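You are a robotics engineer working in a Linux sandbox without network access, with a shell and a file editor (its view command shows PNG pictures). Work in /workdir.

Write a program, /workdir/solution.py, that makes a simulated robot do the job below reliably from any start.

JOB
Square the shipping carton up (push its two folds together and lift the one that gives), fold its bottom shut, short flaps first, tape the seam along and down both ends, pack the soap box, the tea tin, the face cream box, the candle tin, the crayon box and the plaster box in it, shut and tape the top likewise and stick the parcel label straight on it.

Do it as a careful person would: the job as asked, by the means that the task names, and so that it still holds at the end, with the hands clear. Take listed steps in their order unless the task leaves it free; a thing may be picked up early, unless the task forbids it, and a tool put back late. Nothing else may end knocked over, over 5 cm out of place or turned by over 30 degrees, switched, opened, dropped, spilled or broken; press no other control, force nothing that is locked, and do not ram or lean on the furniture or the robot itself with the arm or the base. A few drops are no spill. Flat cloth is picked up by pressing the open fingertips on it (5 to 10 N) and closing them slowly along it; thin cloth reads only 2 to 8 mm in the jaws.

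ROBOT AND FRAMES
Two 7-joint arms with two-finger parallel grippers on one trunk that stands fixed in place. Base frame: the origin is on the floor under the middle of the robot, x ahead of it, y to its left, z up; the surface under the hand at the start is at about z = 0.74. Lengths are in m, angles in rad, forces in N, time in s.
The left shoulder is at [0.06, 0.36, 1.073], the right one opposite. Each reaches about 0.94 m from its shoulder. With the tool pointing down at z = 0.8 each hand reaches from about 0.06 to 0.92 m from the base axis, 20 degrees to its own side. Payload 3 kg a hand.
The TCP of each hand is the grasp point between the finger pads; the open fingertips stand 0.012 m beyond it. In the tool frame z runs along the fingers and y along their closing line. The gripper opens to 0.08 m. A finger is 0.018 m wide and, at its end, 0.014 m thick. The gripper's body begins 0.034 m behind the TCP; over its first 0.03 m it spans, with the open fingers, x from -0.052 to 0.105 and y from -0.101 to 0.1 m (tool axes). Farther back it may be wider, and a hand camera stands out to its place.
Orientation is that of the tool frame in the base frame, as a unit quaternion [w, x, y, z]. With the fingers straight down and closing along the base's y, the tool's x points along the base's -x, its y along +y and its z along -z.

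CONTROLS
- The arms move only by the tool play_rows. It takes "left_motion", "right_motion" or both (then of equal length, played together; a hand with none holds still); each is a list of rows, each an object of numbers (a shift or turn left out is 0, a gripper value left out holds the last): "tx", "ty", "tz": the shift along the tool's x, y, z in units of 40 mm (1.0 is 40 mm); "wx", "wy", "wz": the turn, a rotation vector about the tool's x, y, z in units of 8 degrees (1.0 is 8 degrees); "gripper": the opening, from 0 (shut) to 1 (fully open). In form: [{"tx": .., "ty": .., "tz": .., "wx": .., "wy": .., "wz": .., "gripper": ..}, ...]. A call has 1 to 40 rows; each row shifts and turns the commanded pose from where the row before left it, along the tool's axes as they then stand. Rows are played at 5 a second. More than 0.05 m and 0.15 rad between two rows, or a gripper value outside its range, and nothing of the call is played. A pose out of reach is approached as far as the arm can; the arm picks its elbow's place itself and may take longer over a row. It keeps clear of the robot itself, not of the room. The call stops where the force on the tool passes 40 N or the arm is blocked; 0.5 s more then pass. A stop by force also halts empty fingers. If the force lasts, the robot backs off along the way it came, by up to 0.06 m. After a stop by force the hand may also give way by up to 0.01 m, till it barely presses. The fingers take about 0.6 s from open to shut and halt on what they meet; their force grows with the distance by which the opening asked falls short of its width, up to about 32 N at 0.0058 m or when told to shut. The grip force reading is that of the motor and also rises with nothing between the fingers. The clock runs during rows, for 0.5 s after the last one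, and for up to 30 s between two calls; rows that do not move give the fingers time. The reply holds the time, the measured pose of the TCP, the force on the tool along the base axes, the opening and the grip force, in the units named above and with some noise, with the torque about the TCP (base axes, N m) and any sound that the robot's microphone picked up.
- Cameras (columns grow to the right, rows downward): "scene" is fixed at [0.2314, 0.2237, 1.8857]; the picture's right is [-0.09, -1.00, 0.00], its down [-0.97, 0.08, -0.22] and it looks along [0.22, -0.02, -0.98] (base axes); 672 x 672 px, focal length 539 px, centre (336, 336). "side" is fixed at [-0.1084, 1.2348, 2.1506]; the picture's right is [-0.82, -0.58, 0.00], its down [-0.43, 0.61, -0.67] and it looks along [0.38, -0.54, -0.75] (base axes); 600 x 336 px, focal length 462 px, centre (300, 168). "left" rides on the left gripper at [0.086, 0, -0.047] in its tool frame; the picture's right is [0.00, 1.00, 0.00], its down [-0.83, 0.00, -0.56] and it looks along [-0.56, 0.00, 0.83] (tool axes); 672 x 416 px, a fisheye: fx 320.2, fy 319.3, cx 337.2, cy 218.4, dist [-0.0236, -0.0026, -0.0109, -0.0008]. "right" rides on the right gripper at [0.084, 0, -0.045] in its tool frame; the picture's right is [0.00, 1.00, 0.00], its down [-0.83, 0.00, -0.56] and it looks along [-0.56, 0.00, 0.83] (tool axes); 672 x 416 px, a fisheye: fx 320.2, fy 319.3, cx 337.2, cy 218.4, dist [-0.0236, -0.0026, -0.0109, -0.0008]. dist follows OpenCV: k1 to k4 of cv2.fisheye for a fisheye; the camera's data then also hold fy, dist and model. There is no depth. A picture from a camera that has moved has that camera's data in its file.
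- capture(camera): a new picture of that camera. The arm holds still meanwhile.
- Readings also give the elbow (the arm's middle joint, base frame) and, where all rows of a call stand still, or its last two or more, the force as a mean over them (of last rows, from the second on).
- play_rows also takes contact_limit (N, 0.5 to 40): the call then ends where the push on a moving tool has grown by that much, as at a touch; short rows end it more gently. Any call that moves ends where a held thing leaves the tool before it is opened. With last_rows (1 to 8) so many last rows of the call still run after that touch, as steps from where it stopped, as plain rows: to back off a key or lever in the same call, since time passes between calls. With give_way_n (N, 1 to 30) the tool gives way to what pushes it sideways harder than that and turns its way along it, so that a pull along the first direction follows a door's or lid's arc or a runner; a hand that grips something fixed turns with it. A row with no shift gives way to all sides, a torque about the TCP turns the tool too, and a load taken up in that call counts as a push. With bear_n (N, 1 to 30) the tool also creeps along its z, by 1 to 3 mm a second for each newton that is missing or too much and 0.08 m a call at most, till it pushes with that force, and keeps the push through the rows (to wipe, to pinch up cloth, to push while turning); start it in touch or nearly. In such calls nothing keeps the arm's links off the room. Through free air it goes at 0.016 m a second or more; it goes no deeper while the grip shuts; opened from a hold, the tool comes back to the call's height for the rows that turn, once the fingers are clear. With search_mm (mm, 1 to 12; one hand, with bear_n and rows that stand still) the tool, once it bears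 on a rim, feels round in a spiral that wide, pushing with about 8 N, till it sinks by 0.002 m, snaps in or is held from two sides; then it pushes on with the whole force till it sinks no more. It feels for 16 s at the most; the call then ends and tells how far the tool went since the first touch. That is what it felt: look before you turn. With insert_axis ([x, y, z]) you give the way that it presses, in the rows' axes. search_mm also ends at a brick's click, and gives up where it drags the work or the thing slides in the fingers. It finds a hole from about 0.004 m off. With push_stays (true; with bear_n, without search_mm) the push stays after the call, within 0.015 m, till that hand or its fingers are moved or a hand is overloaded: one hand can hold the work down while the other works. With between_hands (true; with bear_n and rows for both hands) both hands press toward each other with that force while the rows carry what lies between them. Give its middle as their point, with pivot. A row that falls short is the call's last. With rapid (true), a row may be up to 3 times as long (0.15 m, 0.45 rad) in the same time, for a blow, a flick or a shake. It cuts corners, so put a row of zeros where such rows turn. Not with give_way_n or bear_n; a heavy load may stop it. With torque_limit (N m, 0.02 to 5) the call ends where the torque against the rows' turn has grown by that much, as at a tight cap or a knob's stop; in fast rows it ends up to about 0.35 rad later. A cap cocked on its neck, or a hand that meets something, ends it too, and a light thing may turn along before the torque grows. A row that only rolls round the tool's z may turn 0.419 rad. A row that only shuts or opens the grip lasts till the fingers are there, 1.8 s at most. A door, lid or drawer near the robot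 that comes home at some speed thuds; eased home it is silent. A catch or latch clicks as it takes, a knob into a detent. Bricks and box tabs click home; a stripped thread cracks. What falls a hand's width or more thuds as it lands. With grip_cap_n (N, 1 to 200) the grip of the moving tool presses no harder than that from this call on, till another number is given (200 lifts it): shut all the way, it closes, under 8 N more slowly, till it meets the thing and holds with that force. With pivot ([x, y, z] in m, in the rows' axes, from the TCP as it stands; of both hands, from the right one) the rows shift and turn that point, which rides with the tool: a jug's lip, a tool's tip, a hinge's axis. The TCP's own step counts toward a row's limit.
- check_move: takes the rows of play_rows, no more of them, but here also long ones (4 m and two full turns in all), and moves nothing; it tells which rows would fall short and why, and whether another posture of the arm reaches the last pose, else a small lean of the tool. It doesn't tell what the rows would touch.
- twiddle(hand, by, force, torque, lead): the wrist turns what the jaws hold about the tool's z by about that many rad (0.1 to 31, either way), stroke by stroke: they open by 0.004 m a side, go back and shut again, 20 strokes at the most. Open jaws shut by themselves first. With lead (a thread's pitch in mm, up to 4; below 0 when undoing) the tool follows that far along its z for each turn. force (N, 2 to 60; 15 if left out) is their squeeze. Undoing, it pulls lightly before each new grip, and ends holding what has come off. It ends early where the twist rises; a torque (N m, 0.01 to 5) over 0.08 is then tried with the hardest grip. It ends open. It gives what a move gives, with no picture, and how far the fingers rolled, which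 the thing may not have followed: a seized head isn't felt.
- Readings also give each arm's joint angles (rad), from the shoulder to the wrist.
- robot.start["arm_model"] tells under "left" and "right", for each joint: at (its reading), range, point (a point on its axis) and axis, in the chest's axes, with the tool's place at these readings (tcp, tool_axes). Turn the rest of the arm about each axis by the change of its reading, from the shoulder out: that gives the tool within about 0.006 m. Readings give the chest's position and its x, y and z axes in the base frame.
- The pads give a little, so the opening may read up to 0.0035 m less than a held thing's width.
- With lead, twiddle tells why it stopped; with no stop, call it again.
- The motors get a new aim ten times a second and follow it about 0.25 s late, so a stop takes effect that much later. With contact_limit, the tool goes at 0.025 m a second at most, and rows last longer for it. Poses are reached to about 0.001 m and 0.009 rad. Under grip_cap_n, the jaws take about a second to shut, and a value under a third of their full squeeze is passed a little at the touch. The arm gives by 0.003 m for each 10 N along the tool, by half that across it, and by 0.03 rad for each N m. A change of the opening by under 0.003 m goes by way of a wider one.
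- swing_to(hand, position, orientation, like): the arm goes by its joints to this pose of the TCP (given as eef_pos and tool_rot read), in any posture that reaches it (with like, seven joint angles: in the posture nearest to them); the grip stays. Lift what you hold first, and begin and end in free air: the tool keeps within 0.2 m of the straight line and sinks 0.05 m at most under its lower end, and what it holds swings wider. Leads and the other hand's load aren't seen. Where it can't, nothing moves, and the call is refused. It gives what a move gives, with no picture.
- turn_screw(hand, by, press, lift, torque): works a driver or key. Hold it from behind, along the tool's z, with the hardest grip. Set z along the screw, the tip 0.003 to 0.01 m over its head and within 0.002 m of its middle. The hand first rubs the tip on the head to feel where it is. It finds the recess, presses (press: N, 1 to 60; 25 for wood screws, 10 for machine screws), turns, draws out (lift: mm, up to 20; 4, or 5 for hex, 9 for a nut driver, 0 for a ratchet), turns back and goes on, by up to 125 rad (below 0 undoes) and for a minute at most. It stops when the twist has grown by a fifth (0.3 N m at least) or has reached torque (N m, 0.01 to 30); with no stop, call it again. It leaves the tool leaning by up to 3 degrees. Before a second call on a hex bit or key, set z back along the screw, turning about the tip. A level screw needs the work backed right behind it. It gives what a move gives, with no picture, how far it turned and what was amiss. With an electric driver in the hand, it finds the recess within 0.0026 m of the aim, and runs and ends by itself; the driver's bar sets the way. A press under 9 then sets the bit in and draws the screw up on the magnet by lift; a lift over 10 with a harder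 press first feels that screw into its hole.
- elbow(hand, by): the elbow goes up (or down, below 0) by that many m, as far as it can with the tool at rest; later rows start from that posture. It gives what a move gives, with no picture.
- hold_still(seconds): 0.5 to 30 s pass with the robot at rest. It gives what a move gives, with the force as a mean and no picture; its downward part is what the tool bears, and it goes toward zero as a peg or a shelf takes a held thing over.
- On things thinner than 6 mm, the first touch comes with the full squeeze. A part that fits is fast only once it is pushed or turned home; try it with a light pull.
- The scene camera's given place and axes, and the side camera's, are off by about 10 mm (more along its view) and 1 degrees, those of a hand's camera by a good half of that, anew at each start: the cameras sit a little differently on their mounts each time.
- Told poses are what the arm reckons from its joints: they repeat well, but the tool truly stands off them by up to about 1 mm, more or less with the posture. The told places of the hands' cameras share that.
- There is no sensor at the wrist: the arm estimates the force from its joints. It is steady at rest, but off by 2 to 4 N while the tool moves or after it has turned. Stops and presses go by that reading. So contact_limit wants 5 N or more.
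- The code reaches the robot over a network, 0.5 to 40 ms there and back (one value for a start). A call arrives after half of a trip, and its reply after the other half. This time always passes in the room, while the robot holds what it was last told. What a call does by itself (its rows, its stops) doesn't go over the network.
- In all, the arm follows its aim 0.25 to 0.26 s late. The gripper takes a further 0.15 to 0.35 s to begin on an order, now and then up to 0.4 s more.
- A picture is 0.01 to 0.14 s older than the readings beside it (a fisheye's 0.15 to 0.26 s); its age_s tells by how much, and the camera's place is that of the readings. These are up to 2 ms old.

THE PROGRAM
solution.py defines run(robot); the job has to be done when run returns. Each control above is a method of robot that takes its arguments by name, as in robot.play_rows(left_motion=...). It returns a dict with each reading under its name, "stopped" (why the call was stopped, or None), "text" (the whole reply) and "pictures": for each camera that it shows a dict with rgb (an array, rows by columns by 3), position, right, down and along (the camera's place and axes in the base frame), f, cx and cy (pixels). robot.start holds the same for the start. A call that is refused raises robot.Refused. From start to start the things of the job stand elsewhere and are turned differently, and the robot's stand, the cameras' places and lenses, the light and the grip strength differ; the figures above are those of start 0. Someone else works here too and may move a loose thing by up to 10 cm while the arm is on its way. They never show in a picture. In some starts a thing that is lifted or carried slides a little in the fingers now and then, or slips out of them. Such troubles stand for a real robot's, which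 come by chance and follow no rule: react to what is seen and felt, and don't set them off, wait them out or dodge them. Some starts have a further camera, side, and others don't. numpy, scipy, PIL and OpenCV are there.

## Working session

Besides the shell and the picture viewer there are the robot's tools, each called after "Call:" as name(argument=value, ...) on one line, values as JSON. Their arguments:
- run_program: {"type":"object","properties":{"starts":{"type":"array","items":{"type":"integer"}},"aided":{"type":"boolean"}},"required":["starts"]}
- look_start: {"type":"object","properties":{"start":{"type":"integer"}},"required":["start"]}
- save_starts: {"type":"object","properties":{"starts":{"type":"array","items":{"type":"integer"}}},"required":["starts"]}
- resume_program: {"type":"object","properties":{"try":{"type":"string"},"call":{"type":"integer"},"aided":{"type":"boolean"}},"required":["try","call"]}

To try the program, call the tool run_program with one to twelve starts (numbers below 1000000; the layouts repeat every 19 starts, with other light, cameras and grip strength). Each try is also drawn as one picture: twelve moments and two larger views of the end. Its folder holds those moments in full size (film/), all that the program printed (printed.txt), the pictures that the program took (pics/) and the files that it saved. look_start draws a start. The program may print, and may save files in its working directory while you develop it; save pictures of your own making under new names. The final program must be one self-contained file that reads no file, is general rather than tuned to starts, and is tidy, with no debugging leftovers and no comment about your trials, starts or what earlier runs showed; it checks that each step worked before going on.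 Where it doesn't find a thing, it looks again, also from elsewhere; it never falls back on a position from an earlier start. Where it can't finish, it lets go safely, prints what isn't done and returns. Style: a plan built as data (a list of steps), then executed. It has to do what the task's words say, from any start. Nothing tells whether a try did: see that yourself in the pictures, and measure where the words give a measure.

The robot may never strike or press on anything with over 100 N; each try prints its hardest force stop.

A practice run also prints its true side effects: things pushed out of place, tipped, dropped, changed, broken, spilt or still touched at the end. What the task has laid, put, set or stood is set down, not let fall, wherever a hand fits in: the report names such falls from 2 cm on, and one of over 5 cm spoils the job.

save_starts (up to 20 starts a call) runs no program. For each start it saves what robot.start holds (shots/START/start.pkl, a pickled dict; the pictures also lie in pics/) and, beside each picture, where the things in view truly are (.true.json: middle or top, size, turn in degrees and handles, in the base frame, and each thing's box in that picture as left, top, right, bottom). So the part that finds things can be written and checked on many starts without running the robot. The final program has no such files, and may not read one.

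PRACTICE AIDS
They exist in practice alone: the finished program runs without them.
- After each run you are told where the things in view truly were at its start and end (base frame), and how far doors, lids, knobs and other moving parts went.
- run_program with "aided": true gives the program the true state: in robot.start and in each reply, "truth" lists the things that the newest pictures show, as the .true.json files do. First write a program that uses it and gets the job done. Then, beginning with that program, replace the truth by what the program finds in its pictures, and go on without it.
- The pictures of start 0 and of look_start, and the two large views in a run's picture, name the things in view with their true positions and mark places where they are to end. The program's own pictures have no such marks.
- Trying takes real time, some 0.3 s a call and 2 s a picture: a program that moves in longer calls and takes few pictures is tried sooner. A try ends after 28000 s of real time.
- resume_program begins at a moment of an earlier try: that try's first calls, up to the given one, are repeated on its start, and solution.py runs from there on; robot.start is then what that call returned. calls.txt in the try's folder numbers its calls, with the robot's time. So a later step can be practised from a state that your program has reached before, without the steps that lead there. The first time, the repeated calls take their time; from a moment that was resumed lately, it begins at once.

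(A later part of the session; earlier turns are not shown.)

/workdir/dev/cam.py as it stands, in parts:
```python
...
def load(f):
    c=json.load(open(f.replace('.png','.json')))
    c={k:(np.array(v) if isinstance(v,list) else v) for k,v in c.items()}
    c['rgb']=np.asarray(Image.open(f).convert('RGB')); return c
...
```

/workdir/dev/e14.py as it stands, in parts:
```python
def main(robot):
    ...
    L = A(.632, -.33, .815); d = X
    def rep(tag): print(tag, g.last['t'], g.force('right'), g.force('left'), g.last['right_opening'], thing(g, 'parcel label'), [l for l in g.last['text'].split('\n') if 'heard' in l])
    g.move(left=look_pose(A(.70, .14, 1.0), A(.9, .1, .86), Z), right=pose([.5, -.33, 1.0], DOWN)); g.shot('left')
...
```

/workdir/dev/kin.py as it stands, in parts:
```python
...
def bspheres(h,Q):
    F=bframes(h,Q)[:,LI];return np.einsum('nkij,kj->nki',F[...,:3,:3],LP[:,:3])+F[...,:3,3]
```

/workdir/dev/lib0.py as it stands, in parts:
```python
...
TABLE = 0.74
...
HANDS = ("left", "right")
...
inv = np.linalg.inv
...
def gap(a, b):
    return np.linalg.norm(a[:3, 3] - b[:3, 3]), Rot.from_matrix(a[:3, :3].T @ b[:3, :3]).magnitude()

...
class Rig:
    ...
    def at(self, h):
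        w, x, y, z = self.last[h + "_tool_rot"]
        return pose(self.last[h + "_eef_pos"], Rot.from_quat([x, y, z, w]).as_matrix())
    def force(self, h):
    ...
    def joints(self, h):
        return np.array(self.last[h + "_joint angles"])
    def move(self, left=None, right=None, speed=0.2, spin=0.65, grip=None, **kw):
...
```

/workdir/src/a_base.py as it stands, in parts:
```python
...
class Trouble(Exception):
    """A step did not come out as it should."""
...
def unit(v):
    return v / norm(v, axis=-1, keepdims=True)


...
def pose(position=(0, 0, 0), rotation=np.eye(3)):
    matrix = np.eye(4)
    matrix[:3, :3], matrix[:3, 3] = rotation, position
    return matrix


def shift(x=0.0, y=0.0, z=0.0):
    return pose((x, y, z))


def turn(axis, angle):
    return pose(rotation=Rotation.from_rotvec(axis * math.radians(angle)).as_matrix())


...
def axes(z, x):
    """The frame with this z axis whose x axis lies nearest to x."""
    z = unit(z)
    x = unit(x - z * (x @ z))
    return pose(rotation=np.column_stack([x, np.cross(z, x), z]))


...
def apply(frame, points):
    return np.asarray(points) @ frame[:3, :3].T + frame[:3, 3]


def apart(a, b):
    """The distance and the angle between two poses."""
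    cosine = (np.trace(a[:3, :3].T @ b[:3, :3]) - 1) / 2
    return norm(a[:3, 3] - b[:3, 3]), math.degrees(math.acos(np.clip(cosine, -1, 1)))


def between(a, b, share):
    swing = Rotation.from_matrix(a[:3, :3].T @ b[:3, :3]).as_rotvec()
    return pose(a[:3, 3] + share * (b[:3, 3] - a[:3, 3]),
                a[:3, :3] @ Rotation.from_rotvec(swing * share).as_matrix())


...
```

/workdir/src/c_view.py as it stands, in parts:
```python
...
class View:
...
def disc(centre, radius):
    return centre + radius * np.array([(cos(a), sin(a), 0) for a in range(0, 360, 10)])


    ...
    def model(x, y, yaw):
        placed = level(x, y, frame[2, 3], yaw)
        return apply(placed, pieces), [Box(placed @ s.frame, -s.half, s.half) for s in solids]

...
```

```bash
cd /workdir/src; cat > b_arm.py <<'E'


# ---------------------------------------------------------------------------- motion

TIP, FINGER_WIDTH, FINGER, OPEN = 0.012, 0.018, 0.014, 0.08
DOWN = axes(-Z, -X)
ROW_TIME, TOP_SPEED, TOP_SPIN = 0.2, 0.24, 42


def beads(a, b, radius):
    """Balls (x, y, z, radius) in a row; the robot and its load are modelled by these."""
    count = int(norm(np.subtract(a, b)) / radius * 1.2) + 2
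    return [(*centre, radius) for centre in np.linspace(a, b, count)]


def placed(frame, balls):
    return np.column_stack([apply(frame, balls[:, :3]), balls[:, 3]])


def clearance(balls, boxes):
    return np.min([(box.distance(balls[..., :3]) - balls[..., 3]).min(-1) for box in boxes], axis=0)


def spacing(one, two):
    a, b = one[..., :, None, :], two[..., None, :, :]
    return (norm(a[..., :3] - b[..., :3], axis=-1) - a[..., 3] - b[..., 3]).min((-1, -2))


def hand_balls(opening=OPEN):
    fingers = [(0, side * (opening / 2 + y), z, radius) for side in (-1, 1)
               for y, z, radius in ((0.007, 0.002, 0.011), (0.016, -0.02, 0.013))]
    return np.array(fingers + beads((0, -0.08, -0.056), (0, 0.08, -0.056), 0.024)
                    + beads((0, -0.075, -0.08), (0, 0.075, -0.08), 0.031)
                    + [(-0.034, 0, -0.064, 0.024), (0.089, 0, -0.057, 0.017), (0.052, 0, -0.082, 0.014)])


def steps(start, path, speed=TOP_SPEED, spin=TOP_SPIN):
    """The poses, one for each row, that lead from start through the path."""
    return [between(a, b, share) for a, b in zip([start, *path], path)
            for share in np.linspace(0, 1, row_count(a, b, speed, spin) + 1)[1:]]


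def row_count(a, b, speed, spin):
    distance, angle = apart(a, b)
    return max(1, math.ceil(max(distance / speed, angle / spin) / ROW_TIME - 1e-6))


class Arm:
    """A model of one arm, to foresee its joints.  Joints come as arrays of n postures by 7."""

    JOINTS = ((0, 0, 0), (0, 0, -90), (0, 0.316, 90), (0.0825, 0, 90),
              (-0.0825, 0.384, -90), (0, 0, 90), (0.088, 0, 90), (0, 0.207, 0))
    LINKS = (beads((0, 0, -0.3), (0, 0, -0.05), 0.07),
             beads((0, 0, -0.07), (0, 0, 0.07), 0.06) + beads((0, -0.07, 0.03), (0, -0.16, 0), 0.06),
             beads((0, 0, -0.14), (0, 0, -0.07), 0.06) + beads((0.03, 0.03, -0.04), (0.08, 0.05, 0), 0.056),
             beads((0, 0, -0.06), (0, 0, 0.06), 0.056) + beads((-0.04, 0.04, 0.03), (-0.0825, 0.1, 0), 0.056),
             beads((0, 0, -0.28), (0, 0, -0.21), 0.056) + beads((0, 0.06, -0.17), (0, 0.085, -0.05), 0.032)
             + beads((0, 0.04, 0), (0, 0.08, 0), 0.05),
             beads((0, 0, -0.01), (0, 0, 0.015), 0.048) + beads((0.088, 0.04, 0), (0.088, -0.015, 0), 0.045),
             beads((0, 0, 0.03), (0, 0, 0.075), 0.043) + beads((0.03, 0.03, 0.082), (0.05, 0.05, 0.082), 0.024))

    def __init__(self, hand, model, chest):
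        self.mirror = m = 1 if hand == "right" else -1
        self.signs = vec(m, 1, m, -1, m, -1, m)
        self.zeros = vec(0, 0, 0, 0, 0, 4, m, 4 - m) * math.pi / 4
        self.low, self.high = np.transpose(model["range"])
        self.shoulder = vec(*chest) + model["point"][0]
        self.offsets = [turn(X, twist) @ shift(a, 0, d) for a, d, twist in self.JOINTS]
        self.shape = np.concatenate(self.LINKS)
        self.owner = [k for k, link in enumerate(self.LINKS) for _ in link]

    def frames(self, joints):
        angles = np.pad(joints * self.signs, ((0, 0), (0, 1))) + self.zeros
        spins = np.tile(np.eye(4), angles.shape + (1, 1))
        spins[..., 0, 0] = spins[..., 1, 1] = np.cos(angles)
        spins[..., 1, 0], spins[..., 0, 1] = np.sin(angles), -np.sin(angles)
        frame = pose(self.shoulder)
        for k, offset in enumerate(self.offsets):
            spins[:, k] = frame = frame @ offset @ spins[:, k]
        return spins

    def balls(self, joints, carried=np.zeros((0, 4))):
        """The links, and with them what is carried in the tool's frame."""
        shape = np.concatenate([self.shape, carried])
        frames = self.frames(joints)[:, self.owner + [7] * len(carried)]
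        centres = np.einsum("nkij,kj->nki", frames[..., :3, :3], shape[:, :3]) + frames[..., :3, 3]
        return np.concatenate([centres, np.broadcast_to(shape[:, 3:], centres.shape[:2] + (1,))], -1)

    def margin(self, joints):
        return np.minimum(joints - self.low, self.high - joints).min(-1)

    def follow(self, joints, path):
        """The joints along a path, when they move as little as they can, and the worst miss."""
        trail, miss = [], np.zeros(len(joints))
        for goal in path:
            for _ in range(3):
                frames = self.frames(joints)
                tool, spin = frames[:, 7], frames[:, :7, :3, 2] * self.signs[:, None]
                twist = goal[:3, :3] @ tool[:, :3, :3].transpose(0, 2, 1)
                twist = (twist - twist.transpose(0, 2, 1))[:, (2, 0, 1), (1, 2, 0)] / 2
                error = np.concatenate([goal[:3, 3] - tool[:, :3, 3], twist], 1)
                rates = np.concatenate([np.cross(spin, tool[:, None, :3, 3] - frames[:, :7, :3, 3]), spin], 2)
                for _ in range(2):
                    damped = rates.transpose(0, 2, 1) @ rates + 1e-4 * np.eye(6)
                    change = (rates @ np.linalg.solve(damped, error[..., None]))[..., 0]
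                    rates[(joints + change < self.low) | (joints + change > self.high)] = 0
                change /= np.maximum(1, np.abs(change).max(1, keepdims=True) / 0.4)
                joints = np.clip(joints + change, self.low, self.high)
            miss = np.maximum(miss, norm(error, axis=1))
            trail.append(joints)
        return np.array(trail), miss

    def postures(self, tool):
        """Postures all round the elbow's circle that put the tool at this pose."""
        m, z = self.mirror, tool[:3, 2]
        q7 = np.linspace(self.low[6], self.high[6], 400)
        x6 = -np.cos(q7)[:, None] * tool[:3, 0] + np.sin(m * q7)[:, None] * tool[:3, 1]
        wrist = tool[:3, 3] - 0.207 * z - 0.088 * x6 - self.shoulder
        span, way = norm(wrist, axis=1), unit(wrist)
        upper, fore = math.hypot(0.316, 0.0825), math.hypot(0.384, 0.0825)
        found = []
        with np.errstate(invalid="ignore"):
            at_wrist, at_shoulder = (np.arccos((a * a + span ** 2 - b * b) / (2 * a * span)) + math.asin(0.0825 / a)
                                     for a, b in ((fore, upper), (upper, fore)))
            aside, ahead = (way * x6).sum(1), way @ z
            for flip in (1, -1):
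                q6 = np.arctan2(aside, ahead) + flip * np.arccos(np.cos(at_wrist) / np.hypot(aside, ahead))
                z5 = np.cos(q6)[:, None] * z + np.sin(q6)[:, None] * x6
                z4, z6 = unit(np.cross(way, z5)), np.cross(x6, z)
                z3 = np.cos(at_shoulder)[:, None] * way - np.sin(at_shoulder)[:, None] * np.cross(z4, way)
                q5 = np.arctan2((np.cross(z4, z6) * z5).sum(1), (z4 * z6).sum(1))
                for lean in (1, -1):
                    q1 = np.arctan2(lean * z3[:, 1], lean * z3[:, 0])
                    z2 = np.column_stack([-np.sin(q1), np.cos(q1), 0 * q1])
                    q3 = np.arctan2((np.cross(z2, z4) * z3).sum(1), (z2 * z4).sum(1))
                    found.append(np.column_stack([m * q1, lean * np.arccos(z3[:, 2]), m * q3,
                                                  at_wrist + at_shoulder, m * q5, q6, q7]))
            found = np.concatenate(found)
            return found[(self.margin(found) > 0) & (np.abs(found[:, 2]) < 1.6)]


# How a hand gets somewhere: rows, a swing (pose, joints) or None, more rows; the joints foreseen.
Way = namedtuple("Way", "strain before swing after trail")


class Rig:
    """Moves the hands through poses given in the base frame."""

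    def __init__(self, robot):
        self.robot, self.reply = robot, robot.start
        self.arms = {h: Arm(h, robot.start["arm_model"][h], robot.start["chest position"]) for h in HANDS}
        self.aim = {hand: self.tool(hand) for hand in HANDS}
        self.load = {hand: np.zeros((0, 4)) for hand in HANDS}
        self.room = {"table": [Box(shift(z=TABLE), (-0.3, -1, -0.2), (1.3, 1.5, 0))]}
        self.heard = []

    def tool(self, hand):
        w, x, y, z = self.reply[hand + "_tool_rot"]
        return pose(self.reply[hand + "_eef_pos"], Rotation.from_quat([x, y, z, w]).as_matrix())

    def joints(self, hand):
        return np.array([self.reply[hand + "_joint angles"]])

    def force(self, hand):
        return vec(*self.reply[hand + "_force"])

    def opening(self, hand):
        return self.reply[hand + "_opening"]

    def boxes(self, but=()):
        return [box for name, boxes in self.room.items() if name not in but for box in boxes]

    def carried(self, hand):
        return np.concatenate([hand_balls(self.opening(hand)), self.load[hand]])

    def body(self, hand, joints=None):
        return self.arms[hand].balls(self.joints(hand) if joints is None else joints, self.carried(hand))

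    def note(self, reply):
        self.reply = reply
        for text in reply["text"].splitlines():
            if text.startswith("heard:"):
                self.heard += text[6:].replace(",", " ").split()

    def wait(self, seconds=0.5):
        self.note(self.robot.hold_still(seconds=seconds))

    def jaws(self, hand, opening):
        self.note(self.robot.play_rows(**{hand + "_motion": [{"gripper": min(opening / OPEN, 1)}]}))
        return self.opening(hand)

    def play(self, poses, jaws=None, **options):
        """Plays a row for each pose.  False if it ended at a touch that was asked for."""
        count = max(map(len, poses.values()))
        for first in range(0, count, 40):
            motions = {}
            for hand, path in poses.items():
                rows = motions[hand + "_motion"] = []
                for k in range(first, min(first + 40, count)):
                    goal = path[min(k, len(path) - 1)]
                    step, self.aim[hand] = inv(self.aim[hand]) @ goal, goal
                    values = np.r_[step[:3, 3] / 0.04, Rotation.from_matrix(step[:3, :3]).as_rotvec(True) / 8]
                    rows.append(dict(zip(("tx", "ty", "tz", "wx", "wy", "wz"), values.tolist())))
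                    if jaws and hand in jaws:
                        rows[-1]["gripper"] = min(jaws[hand] / OPEN, 1)
            self.note(self.robot.play_rows(**motions, **options))
            short = any(apart(self.tool(hand), self.aim[hand])[0] > 0.025 for hand in poses)
            if self.reply["stopped"] or short:
                self.aim.update({hand: self.tool(hand) for hand in poses})
                if "contact_limit" in options:
                    return False
                raise Trouble(self.reply["stopped"] or "an arm fell short of its aim")
        return True

    def go(self, left=None, right=None, speed=TOP_SPEED, spin=TOP_SPIN, jaws=None, **options):
        """Moves straight from pose to pose; two hands keep in step."""
        paths = {hand: list(np.reshape(path, (-1, 4, 4)))
                 for hand, path in zip(HANDS, (left, right)) if path is not None}
        poses = {hand: [self.aim[hand]] for hand in paths}
        for k in range(max(map(len, paths.values()))):
            legs = {hand: (poses[hand][-1], path[min(k, len(path) - 1)]) for hand, path in paths.items()}
            count = max(row_count(a, b, speed, spin) for a, b in legs.values())
            for hand, (a, b) in legs.items():
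                poses[hand] += [between(a, b, (n + 1) / count) for n in range(count)]
        return self.play({hand: path[1:] for hand, path in poses.items()}, jaws, **options)

    def rise(self, *hands, by=0.06, **options):
        self.go(**{hand: shift(z=by) @ self.aim[hand] for hand in hands}, **options)

    def reach(self, left=None, right=None, jaws=None):
        """Brings the hands through free air to where their paths begin, in postures that suit the paths."""
        paths = {hand: list(np.reshape(path, (-1, 4, 4)))
                 for hand, path in zip(HANDS, (left, right)) if path is not None}
        ways = {hand: self.way(hand, path, len(paths) == 1) for hand, path in paths.items()}
        groups = [tuple(ways)]
        if len(ways) == 2:
            one, two = (self.body(hand, ways[hand].trail) for hand in HANDS)
            times = np.arange(max(len(one), len(two)))
            together = spacing(one[np.minimum(times, len(one) - 1)], two[np.minimum(times, len(two) - 1)])
            if together.min() < min(0.03, *together[[0, -1]]) - 0.005 or any(w.swing for w in ways.values()):
                left_first = min(spacing(one, two[0]).min(), spacing(one[-1], two).min())
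                right_first = min(spacing(one[0], two).min(), spacing(one, two[-1]).min())
                groups = [("left",), ("right",)][::1 if left_first > right_first else -1]
        for group in groups:
            self.play({hand: ways[hand].before for hand in group}, jaws)
            for hand in group:
                if ways[hand].swing:
                    self.swing(hand, *ways[hand].swing)
                    if ways[hand].after:
                        self.play({hand: ways[hand].after})
        for hand, path in paths.items():
            if apart(self.tool(hand), path[0])[0] > 0.005:
                self.wait()
            if apart(self.tool(hand), path[0])[0] > 0.005:
                self.aim[hand] = self.tool(hand)
                self.go(**{hand: path[0]})

    def swing(self, hand, goal, like):
        x, y, z, w = Rotation.from_matrix(goal[:3, :3]).as_quat().tolist()
        self.note(self.robot.swing_to(hand=hand, position=goal[:3, 3].tolist(), orientation=[w, x, y, z],
                                      like=like.tolist()))
        self.aim[hand] = self.tool(hand) if self.reply["stopped"] else goal
        if self.reply["stopped"]:
            raise Trouble(self.reply["stopped"])

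    def strain(self, hand, trail, miss):
        """For each of n trails: 0 if it is followed well clear of the joints' ends and of the room."""
        arm = self.arms[hand]
        links = arm.balls(trail.reshape(-1, 7))[:, len(arm.LINKS[0]) + 4:]
        room = clearance(links, self.boxes(but=("carton",))).reshape(trail.shape[:2]).min(0)
        return (50 * np.maximum(miss - 0.002, 0) + np.maximum(0.1 - arm.margin(trail).min(0), 0)
                + 10 * np.maximum(0.02 - room, 0))

    def crowding(self, hand, balls, alone):
        """0 if the balls, given along a way, keep clear of the room and of a hand that stays."""
        gaps = [clearance(balls[:, -len(self.carried(hand)):], self.boxes())]
        if alone:
            gaps.append(spacing(balls, self.body(HANDS[hand == "left"])[0]))
        return 10 * sum(max(min(0.025, *gap[[0, -1]]) - 0.003 - gap.min(), 0) for gap in gaps)

    def way(self, hand, path, alone):
        """The plainest way to the path's beginning that leaves the arm fit for the path."""
        arm, start, goal, now = self.arms[hand], self.aim[hand], path[0], self.joints(hand)
        path, best = steps(goal, path), Way(np.inf, *[None] * 4)
        for route in self.routes(start, goal):
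            rows = steps(start, route)
            sweeps = np.array([placed(row, self.carried(hand)) for row in [start, *rows]])
            if self.crowding(hand, sweeps, alone) > min(best.strain, 0.3):
                continue
            trail, miss = arm.follow(now, [start] + rows + path)
            there = trail[:len(rows) + 1, 0]
            strain = self.strain(hand, trail[len(rows) // 3:], miss)[0] + self.crowding(hand, self.body(hand, there), alone)
            strain += max(abs(there[-1, 2]) - 1.2, 0)
            if strain < best.strain - 0.01:
                best = Way(strain, rows, None, [], there)
            if strain < 0.03:
                return best
        for lift in (0, 0.08, 0.16):
            up, down = steps(start, [shift(z=lift) @ start]), steps(shift(z=lift) @ goal, [goal])
            ends = arm.postures(shift(z=lift) @ goal)
            if not len(ends):
                continue
            ends, rising = ends[::len(ends) // 60 + 1], arm.follow(now, up)[0]
            trail, miss = arm.follow(ends, down + path)
            swings = np.linspace(rising[-1], ends, 15)
            strains = (self.strain(hand, np.concatenate([swings[3:], trail]), miss)
                       + 0.02 * np.abs(trail[..., 2]).max(0) + 0.005 * norm(ends - now, axis=1))
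            for k in np.argsort(strains)[:8]:
                there = np.concatenate([now, rising[:, 0], swings[:, k], trail[:len(down), k]])
                strain = strains[k] + self.crowding(hand, self.body(hand, there), alone)
                if strain < best.strain - 0.01:
                    best = Way(strain, up, (shift(z=lift) @ goal, ends[k]), down if lift else [], there)
            if best.strain < 0.1:
                break
        if best.strain > 0.4:
            raise Trouble(f"the {hand} arm finds no clear way")
        return best

    @staticmethod
    def routes(start, goal):
        """Straight, then ever higher, then drawn in toward the robot; turning either way round."""
        spin = Rotation.from_matrix(goal[:3, :3] @ start[:3, :3].T).as_rotvec(True)[2]
        rounds = [0, -math.copysign(360, spin)][:1 + (abs(spin) > 50)]
        top = max(start[2, 3], goal[2, 3])
        for rise, draw in ((None, 0), (0, 0), (0.07, 0), (0.14, 0), (0.04, 0.12), (0.22, 0)):
            a, b = (end if rise is None else shift(z=top + rise - end[2, 3]) @ end for end in (start, goal))
            for extra in rounds:
                middle = [between(a, b, share) for share in (1 / 3, 2 / 3)]
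                middle = [pose(m[:3, 3] - draw * X, turn(Z, extra * (k + 1) / 3)[:3, :3] @ m[:3, :3])
                          for k, m in enumerate(middle) if extra or draw]
                yield [a, *middle, b, goal][a[2, 3] < start[2, 3] + 1e-6:len(middle) + 3 - (b[2, 3] < goal[2, 3] + 1e-6)]
E
cat > f_job.py <<'E'


# ---------------------------------------------------------------------------- the hands' poses
# Each is given in the frame of the thing worked on; side is -1 or 1 along the axis in question.


def fingertip(point, facing, x=0.0, y=0.0):
    """The pose that has the spot (x, y) of the plane through the fingertips' ends at point."""
    return pose(point) @ facing @ shift(-x, -y, -TIP)


def lifted(frame, by):
    return shift(z=by) @ frame


def stop_pose(press):
    """The left hand, with the sides of its fingers against the flat carton's left fold."""
    return fingertip((press - LENGTH / 2, 0, 0.0025), turn(Y, -4) @ DOWN, x=-FINGER_WIDTH / 2)


def raise_pose(angle, press):
    """The right hand, when the short walls stand at angle.

    The outer finger's pad pushes and lifts the right fold; later the inner fingertip bears on
    the top.  On the way the left wall meets the left hand's body, which shifts the carton right.
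    """
    slide = np.interp(angle, (54, 70, 90), (0, 0.0215, 0.0425))
    under = np.interp(angle, (2, 10, 60, 88), (0.0055, 0.007, 0.007, 0.0145))
    beyond = max(CARD * sin(angle) - 0.001, (CARD - 0.0104 * cos(angle)) / sin(angle))
    point = (LENGTH / 2 + slide + WIDTH * cos(angle) + beyond - press, 0, CARD + WIDTH * sin(angle) - under)
    return fingertip(point, turn(Y, 10) @ axes(-Z, -Y), y=-OPEN / 2)


def squeeze_pose(side, half, swing):
    """Open fingertips on a wall; both hands swing about the x axis to tumble the carton."""
    facing = turn(X, swing) @ turn(Y, 40 * side) @ axes(-Z, side * X)
    return fingertip(side * half * X, facing, x=-FINGER_WIDTH / 2)


def flap_point(flaps, side, angle, radius, outside=0.0):
    """A point on the middle line of a flap that is folded inward by angle."""
    out = side * flaps.out
    return (out * (flaps.hinge - radius * sin(angle) + outside * cos(angle))
            + Z * (flaps.height + radius * cos(angle) + outside * sin(angle)))


def tuck_pose(side, angle):
    """An open hand whose inner finger folds a short flap."""
    radius = np.interp(angle, (0, 60, 90, 135), (0.05, 0.04, 0.032, 0.04))
    finger = OPEN / 2 + np.interp(angle, (85, 100), (FINGER, 0))
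    return fingertip(flap_point(SHORT, side, angle, radius, CARD / 2) + side * finger * X + 0.026 * Y, axes(-Z, -Y))


def spread_pose(flaps, side, angle):
    """An open hand whose inner finger draws a flap outward."""
    point = flap_point(flaps, side, angle, 0.06, -CARD / 2) + side * flaps.out * OPEN / 2
    return fingertip(point, axes(-Z, flaps.out - X - Y))


def pin_pose():
    """The left hand, leaning away, with a finger on the end of each short flap."""
    return fingertip((0, -0.01, -0.002), turn(X, -35) @ axes(-Z, -Y), x=-FINGER_WIDTH / 2)


def push_pose(angle):
    """The shut right hand, leaning, on the edge and at last on the face of the near long flap."""
    radius = np.interp(angle, (45, 90), (LONG.length - 0.001, 0.06))
    lower = np.interp(angle, (45, 60), (0, FINGER - 0.001))
    return fingertip(flap_point(LONG, -1, angle, radius - lower, CARD / 2) + 0.066 * X,
                     turn(X, 45) @ axes(-Z, X), y=-lower)


def hold_pose(angle):
    """The open left hand folds the far long flap with one finger, and ends with one on each flap."""
    finger = 0.03 + np.interp(angle, (75, 90), (FINGER, FINGER / 2))
    return fingertip(flap_point(LONG, 1, angle, 0.05, CARD / 2) + finger * Y - 0.06 * X, DOWN)


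def brace_pose():
    """The left hand, leaning away, on the far flap beside the tape's track."""
    return fingertip((0, 0.072, CARD / 2), turn(X, -40) @ axes(-Z, Y), x=FINGER_WIDTH / 2)


GUN_GRIP = shift(0.045, 0, 0.010) @ turn(Y, -35) @ axes(-Z, X)
GUN_BALLS = np.array(beads((-0.045, 0, 0), (0.06, 0, 0), 0.02) + beads((0.18, -0.01, 0), ROLLER, 0.026)
                     + [(*point, 0.028) for point in disc(ROLL * (1, 1, 0), 0.03)[::6]])


def gun_pose(x, z, lean, part=ROLLER):
    """The upright gun with this part at (x, 0, z), leaning toward -x, the way it runs."""
    return shift(x, 0, z) @ turn(Y, -lean) @ axes(-Y, -Z) @ pose(-part)


def look_pose(target, bearing, slope, distance):
    """The hand whose camera faces along bearing and slope, and has the target above its fingers."""
    facing = turn(Z, bearing) @ turn(Y, slope - 64) @ DOWN
    eye = target - distance * vec(cos(bearing) * cos(slope), sin(bearing) * cos(slope), -sin(slope))
    return pose(eye) @ facing @ shift(-0.085, 0, 0.046)
E
```

```text
(no output)
```

```bash
cd /workdir && ls -la . src dev
```

```text
.:
total 48
drwxr-xr-x  8 agent agent 4096 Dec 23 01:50 .
drwxr-xr-x 22 root  root  4096 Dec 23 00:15 ..
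drwxr-xr-x  2 agent agent 4096 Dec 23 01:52 dev
drwxr-xr-x  2 agent agent 4096 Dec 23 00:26 pics
drwxr-xr-x 42 agent agent 4096 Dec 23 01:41 runs
drwxr-xr-x 21 agent agent 4096 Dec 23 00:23 shots
-rw-r--r--  1 agent agent 7522 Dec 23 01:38 solution.py
drwxr-xr-x  2 agent agent 4096 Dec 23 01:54 src
drwxr-xr-x  3 agent agent 4096 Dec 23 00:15 start0

dev:
total 200
drwxr-xr-x 2 agent agent  4096 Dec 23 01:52 .
drwxr-xr-x 8 agent agent  4096 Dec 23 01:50 ..
-rw-r--r-- 1 agent agent  2814 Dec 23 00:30 cam.py
-rw-r--r-- 1 agent agent  1616 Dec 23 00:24 e1.py
-rw-r--r-- 1 agent agent  2494 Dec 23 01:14 e10.py
-rw-r--r-- 1 agent agent  1401 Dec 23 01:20 e11.py
-rw-r--r-- 1 agent agent  1646 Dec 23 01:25 e12.py
-rw-r--r-- 1 agent agent  1115 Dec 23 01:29 e13.py
-rw-r--r-- 1 agent agent  1272 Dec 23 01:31 e14.py
-rw-r--r-- 1 agent agent   954 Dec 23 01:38 e15.py
-rw-r--r-- 1 agent agent  1640 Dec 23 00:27 e2.py
-rw-r--r-- 1 agent agent  2373 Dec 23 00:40 e3.py
-rw-r--r-- 1 agent agent   799 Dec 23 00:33 e4.py
-rw-r--r-- 1 agent agent  1615 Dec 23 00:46 e5.py
-rw-r--r-- 1 agent agent  1050 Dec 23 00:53 e6.py
-rw-r--r-- 1 agent agent  1789 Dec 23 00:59 e7.py
-rw-r--r-- 1 agent agent  1177 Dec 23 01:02 e8.py
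-rw-r--r-- 1 agent agent  2795 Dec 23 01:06 e9.py
-rw-r--r-- 1 agent agent 12870 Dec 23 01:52 found.pkl
-rw-r--r-- 1 agent agent  7316 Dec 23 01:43 kin.py
-rwxr-xr-x 1 agent agent    98 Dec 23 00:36 last
-rw-r--r-- 1 agent agent   960 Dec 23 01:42 lay.py
-rw-r--r-- 1 agent agent 83011 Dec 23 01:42 layouts.pkl
-rw-r--r-- 1 agent agent  6568 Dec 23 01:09 lib0.py
-rwxr-xr-x 1 agent agent   841 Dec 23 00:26 mont.py

src:
total 64
drwxr-xr-x 2 agent agent  4096 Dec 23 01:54 .
drwxr-xr-x 8 agent agent  4096 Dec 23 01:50 ..
-rw-r--r-- 1 agent agent  5193 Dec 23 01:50 a_base.py
-rw-r--r-- 1 agent agent 17934 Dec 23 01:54 b_arm.py
-rw-r--r-- 1 agent agent 12989 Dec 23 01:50 c_view.py
-rw-r--r-- 1 agent agent  3673 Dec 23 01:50 d_find.py
-rw-r--r-- 1 agent agent  4450 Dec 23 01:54 f_job.py
```

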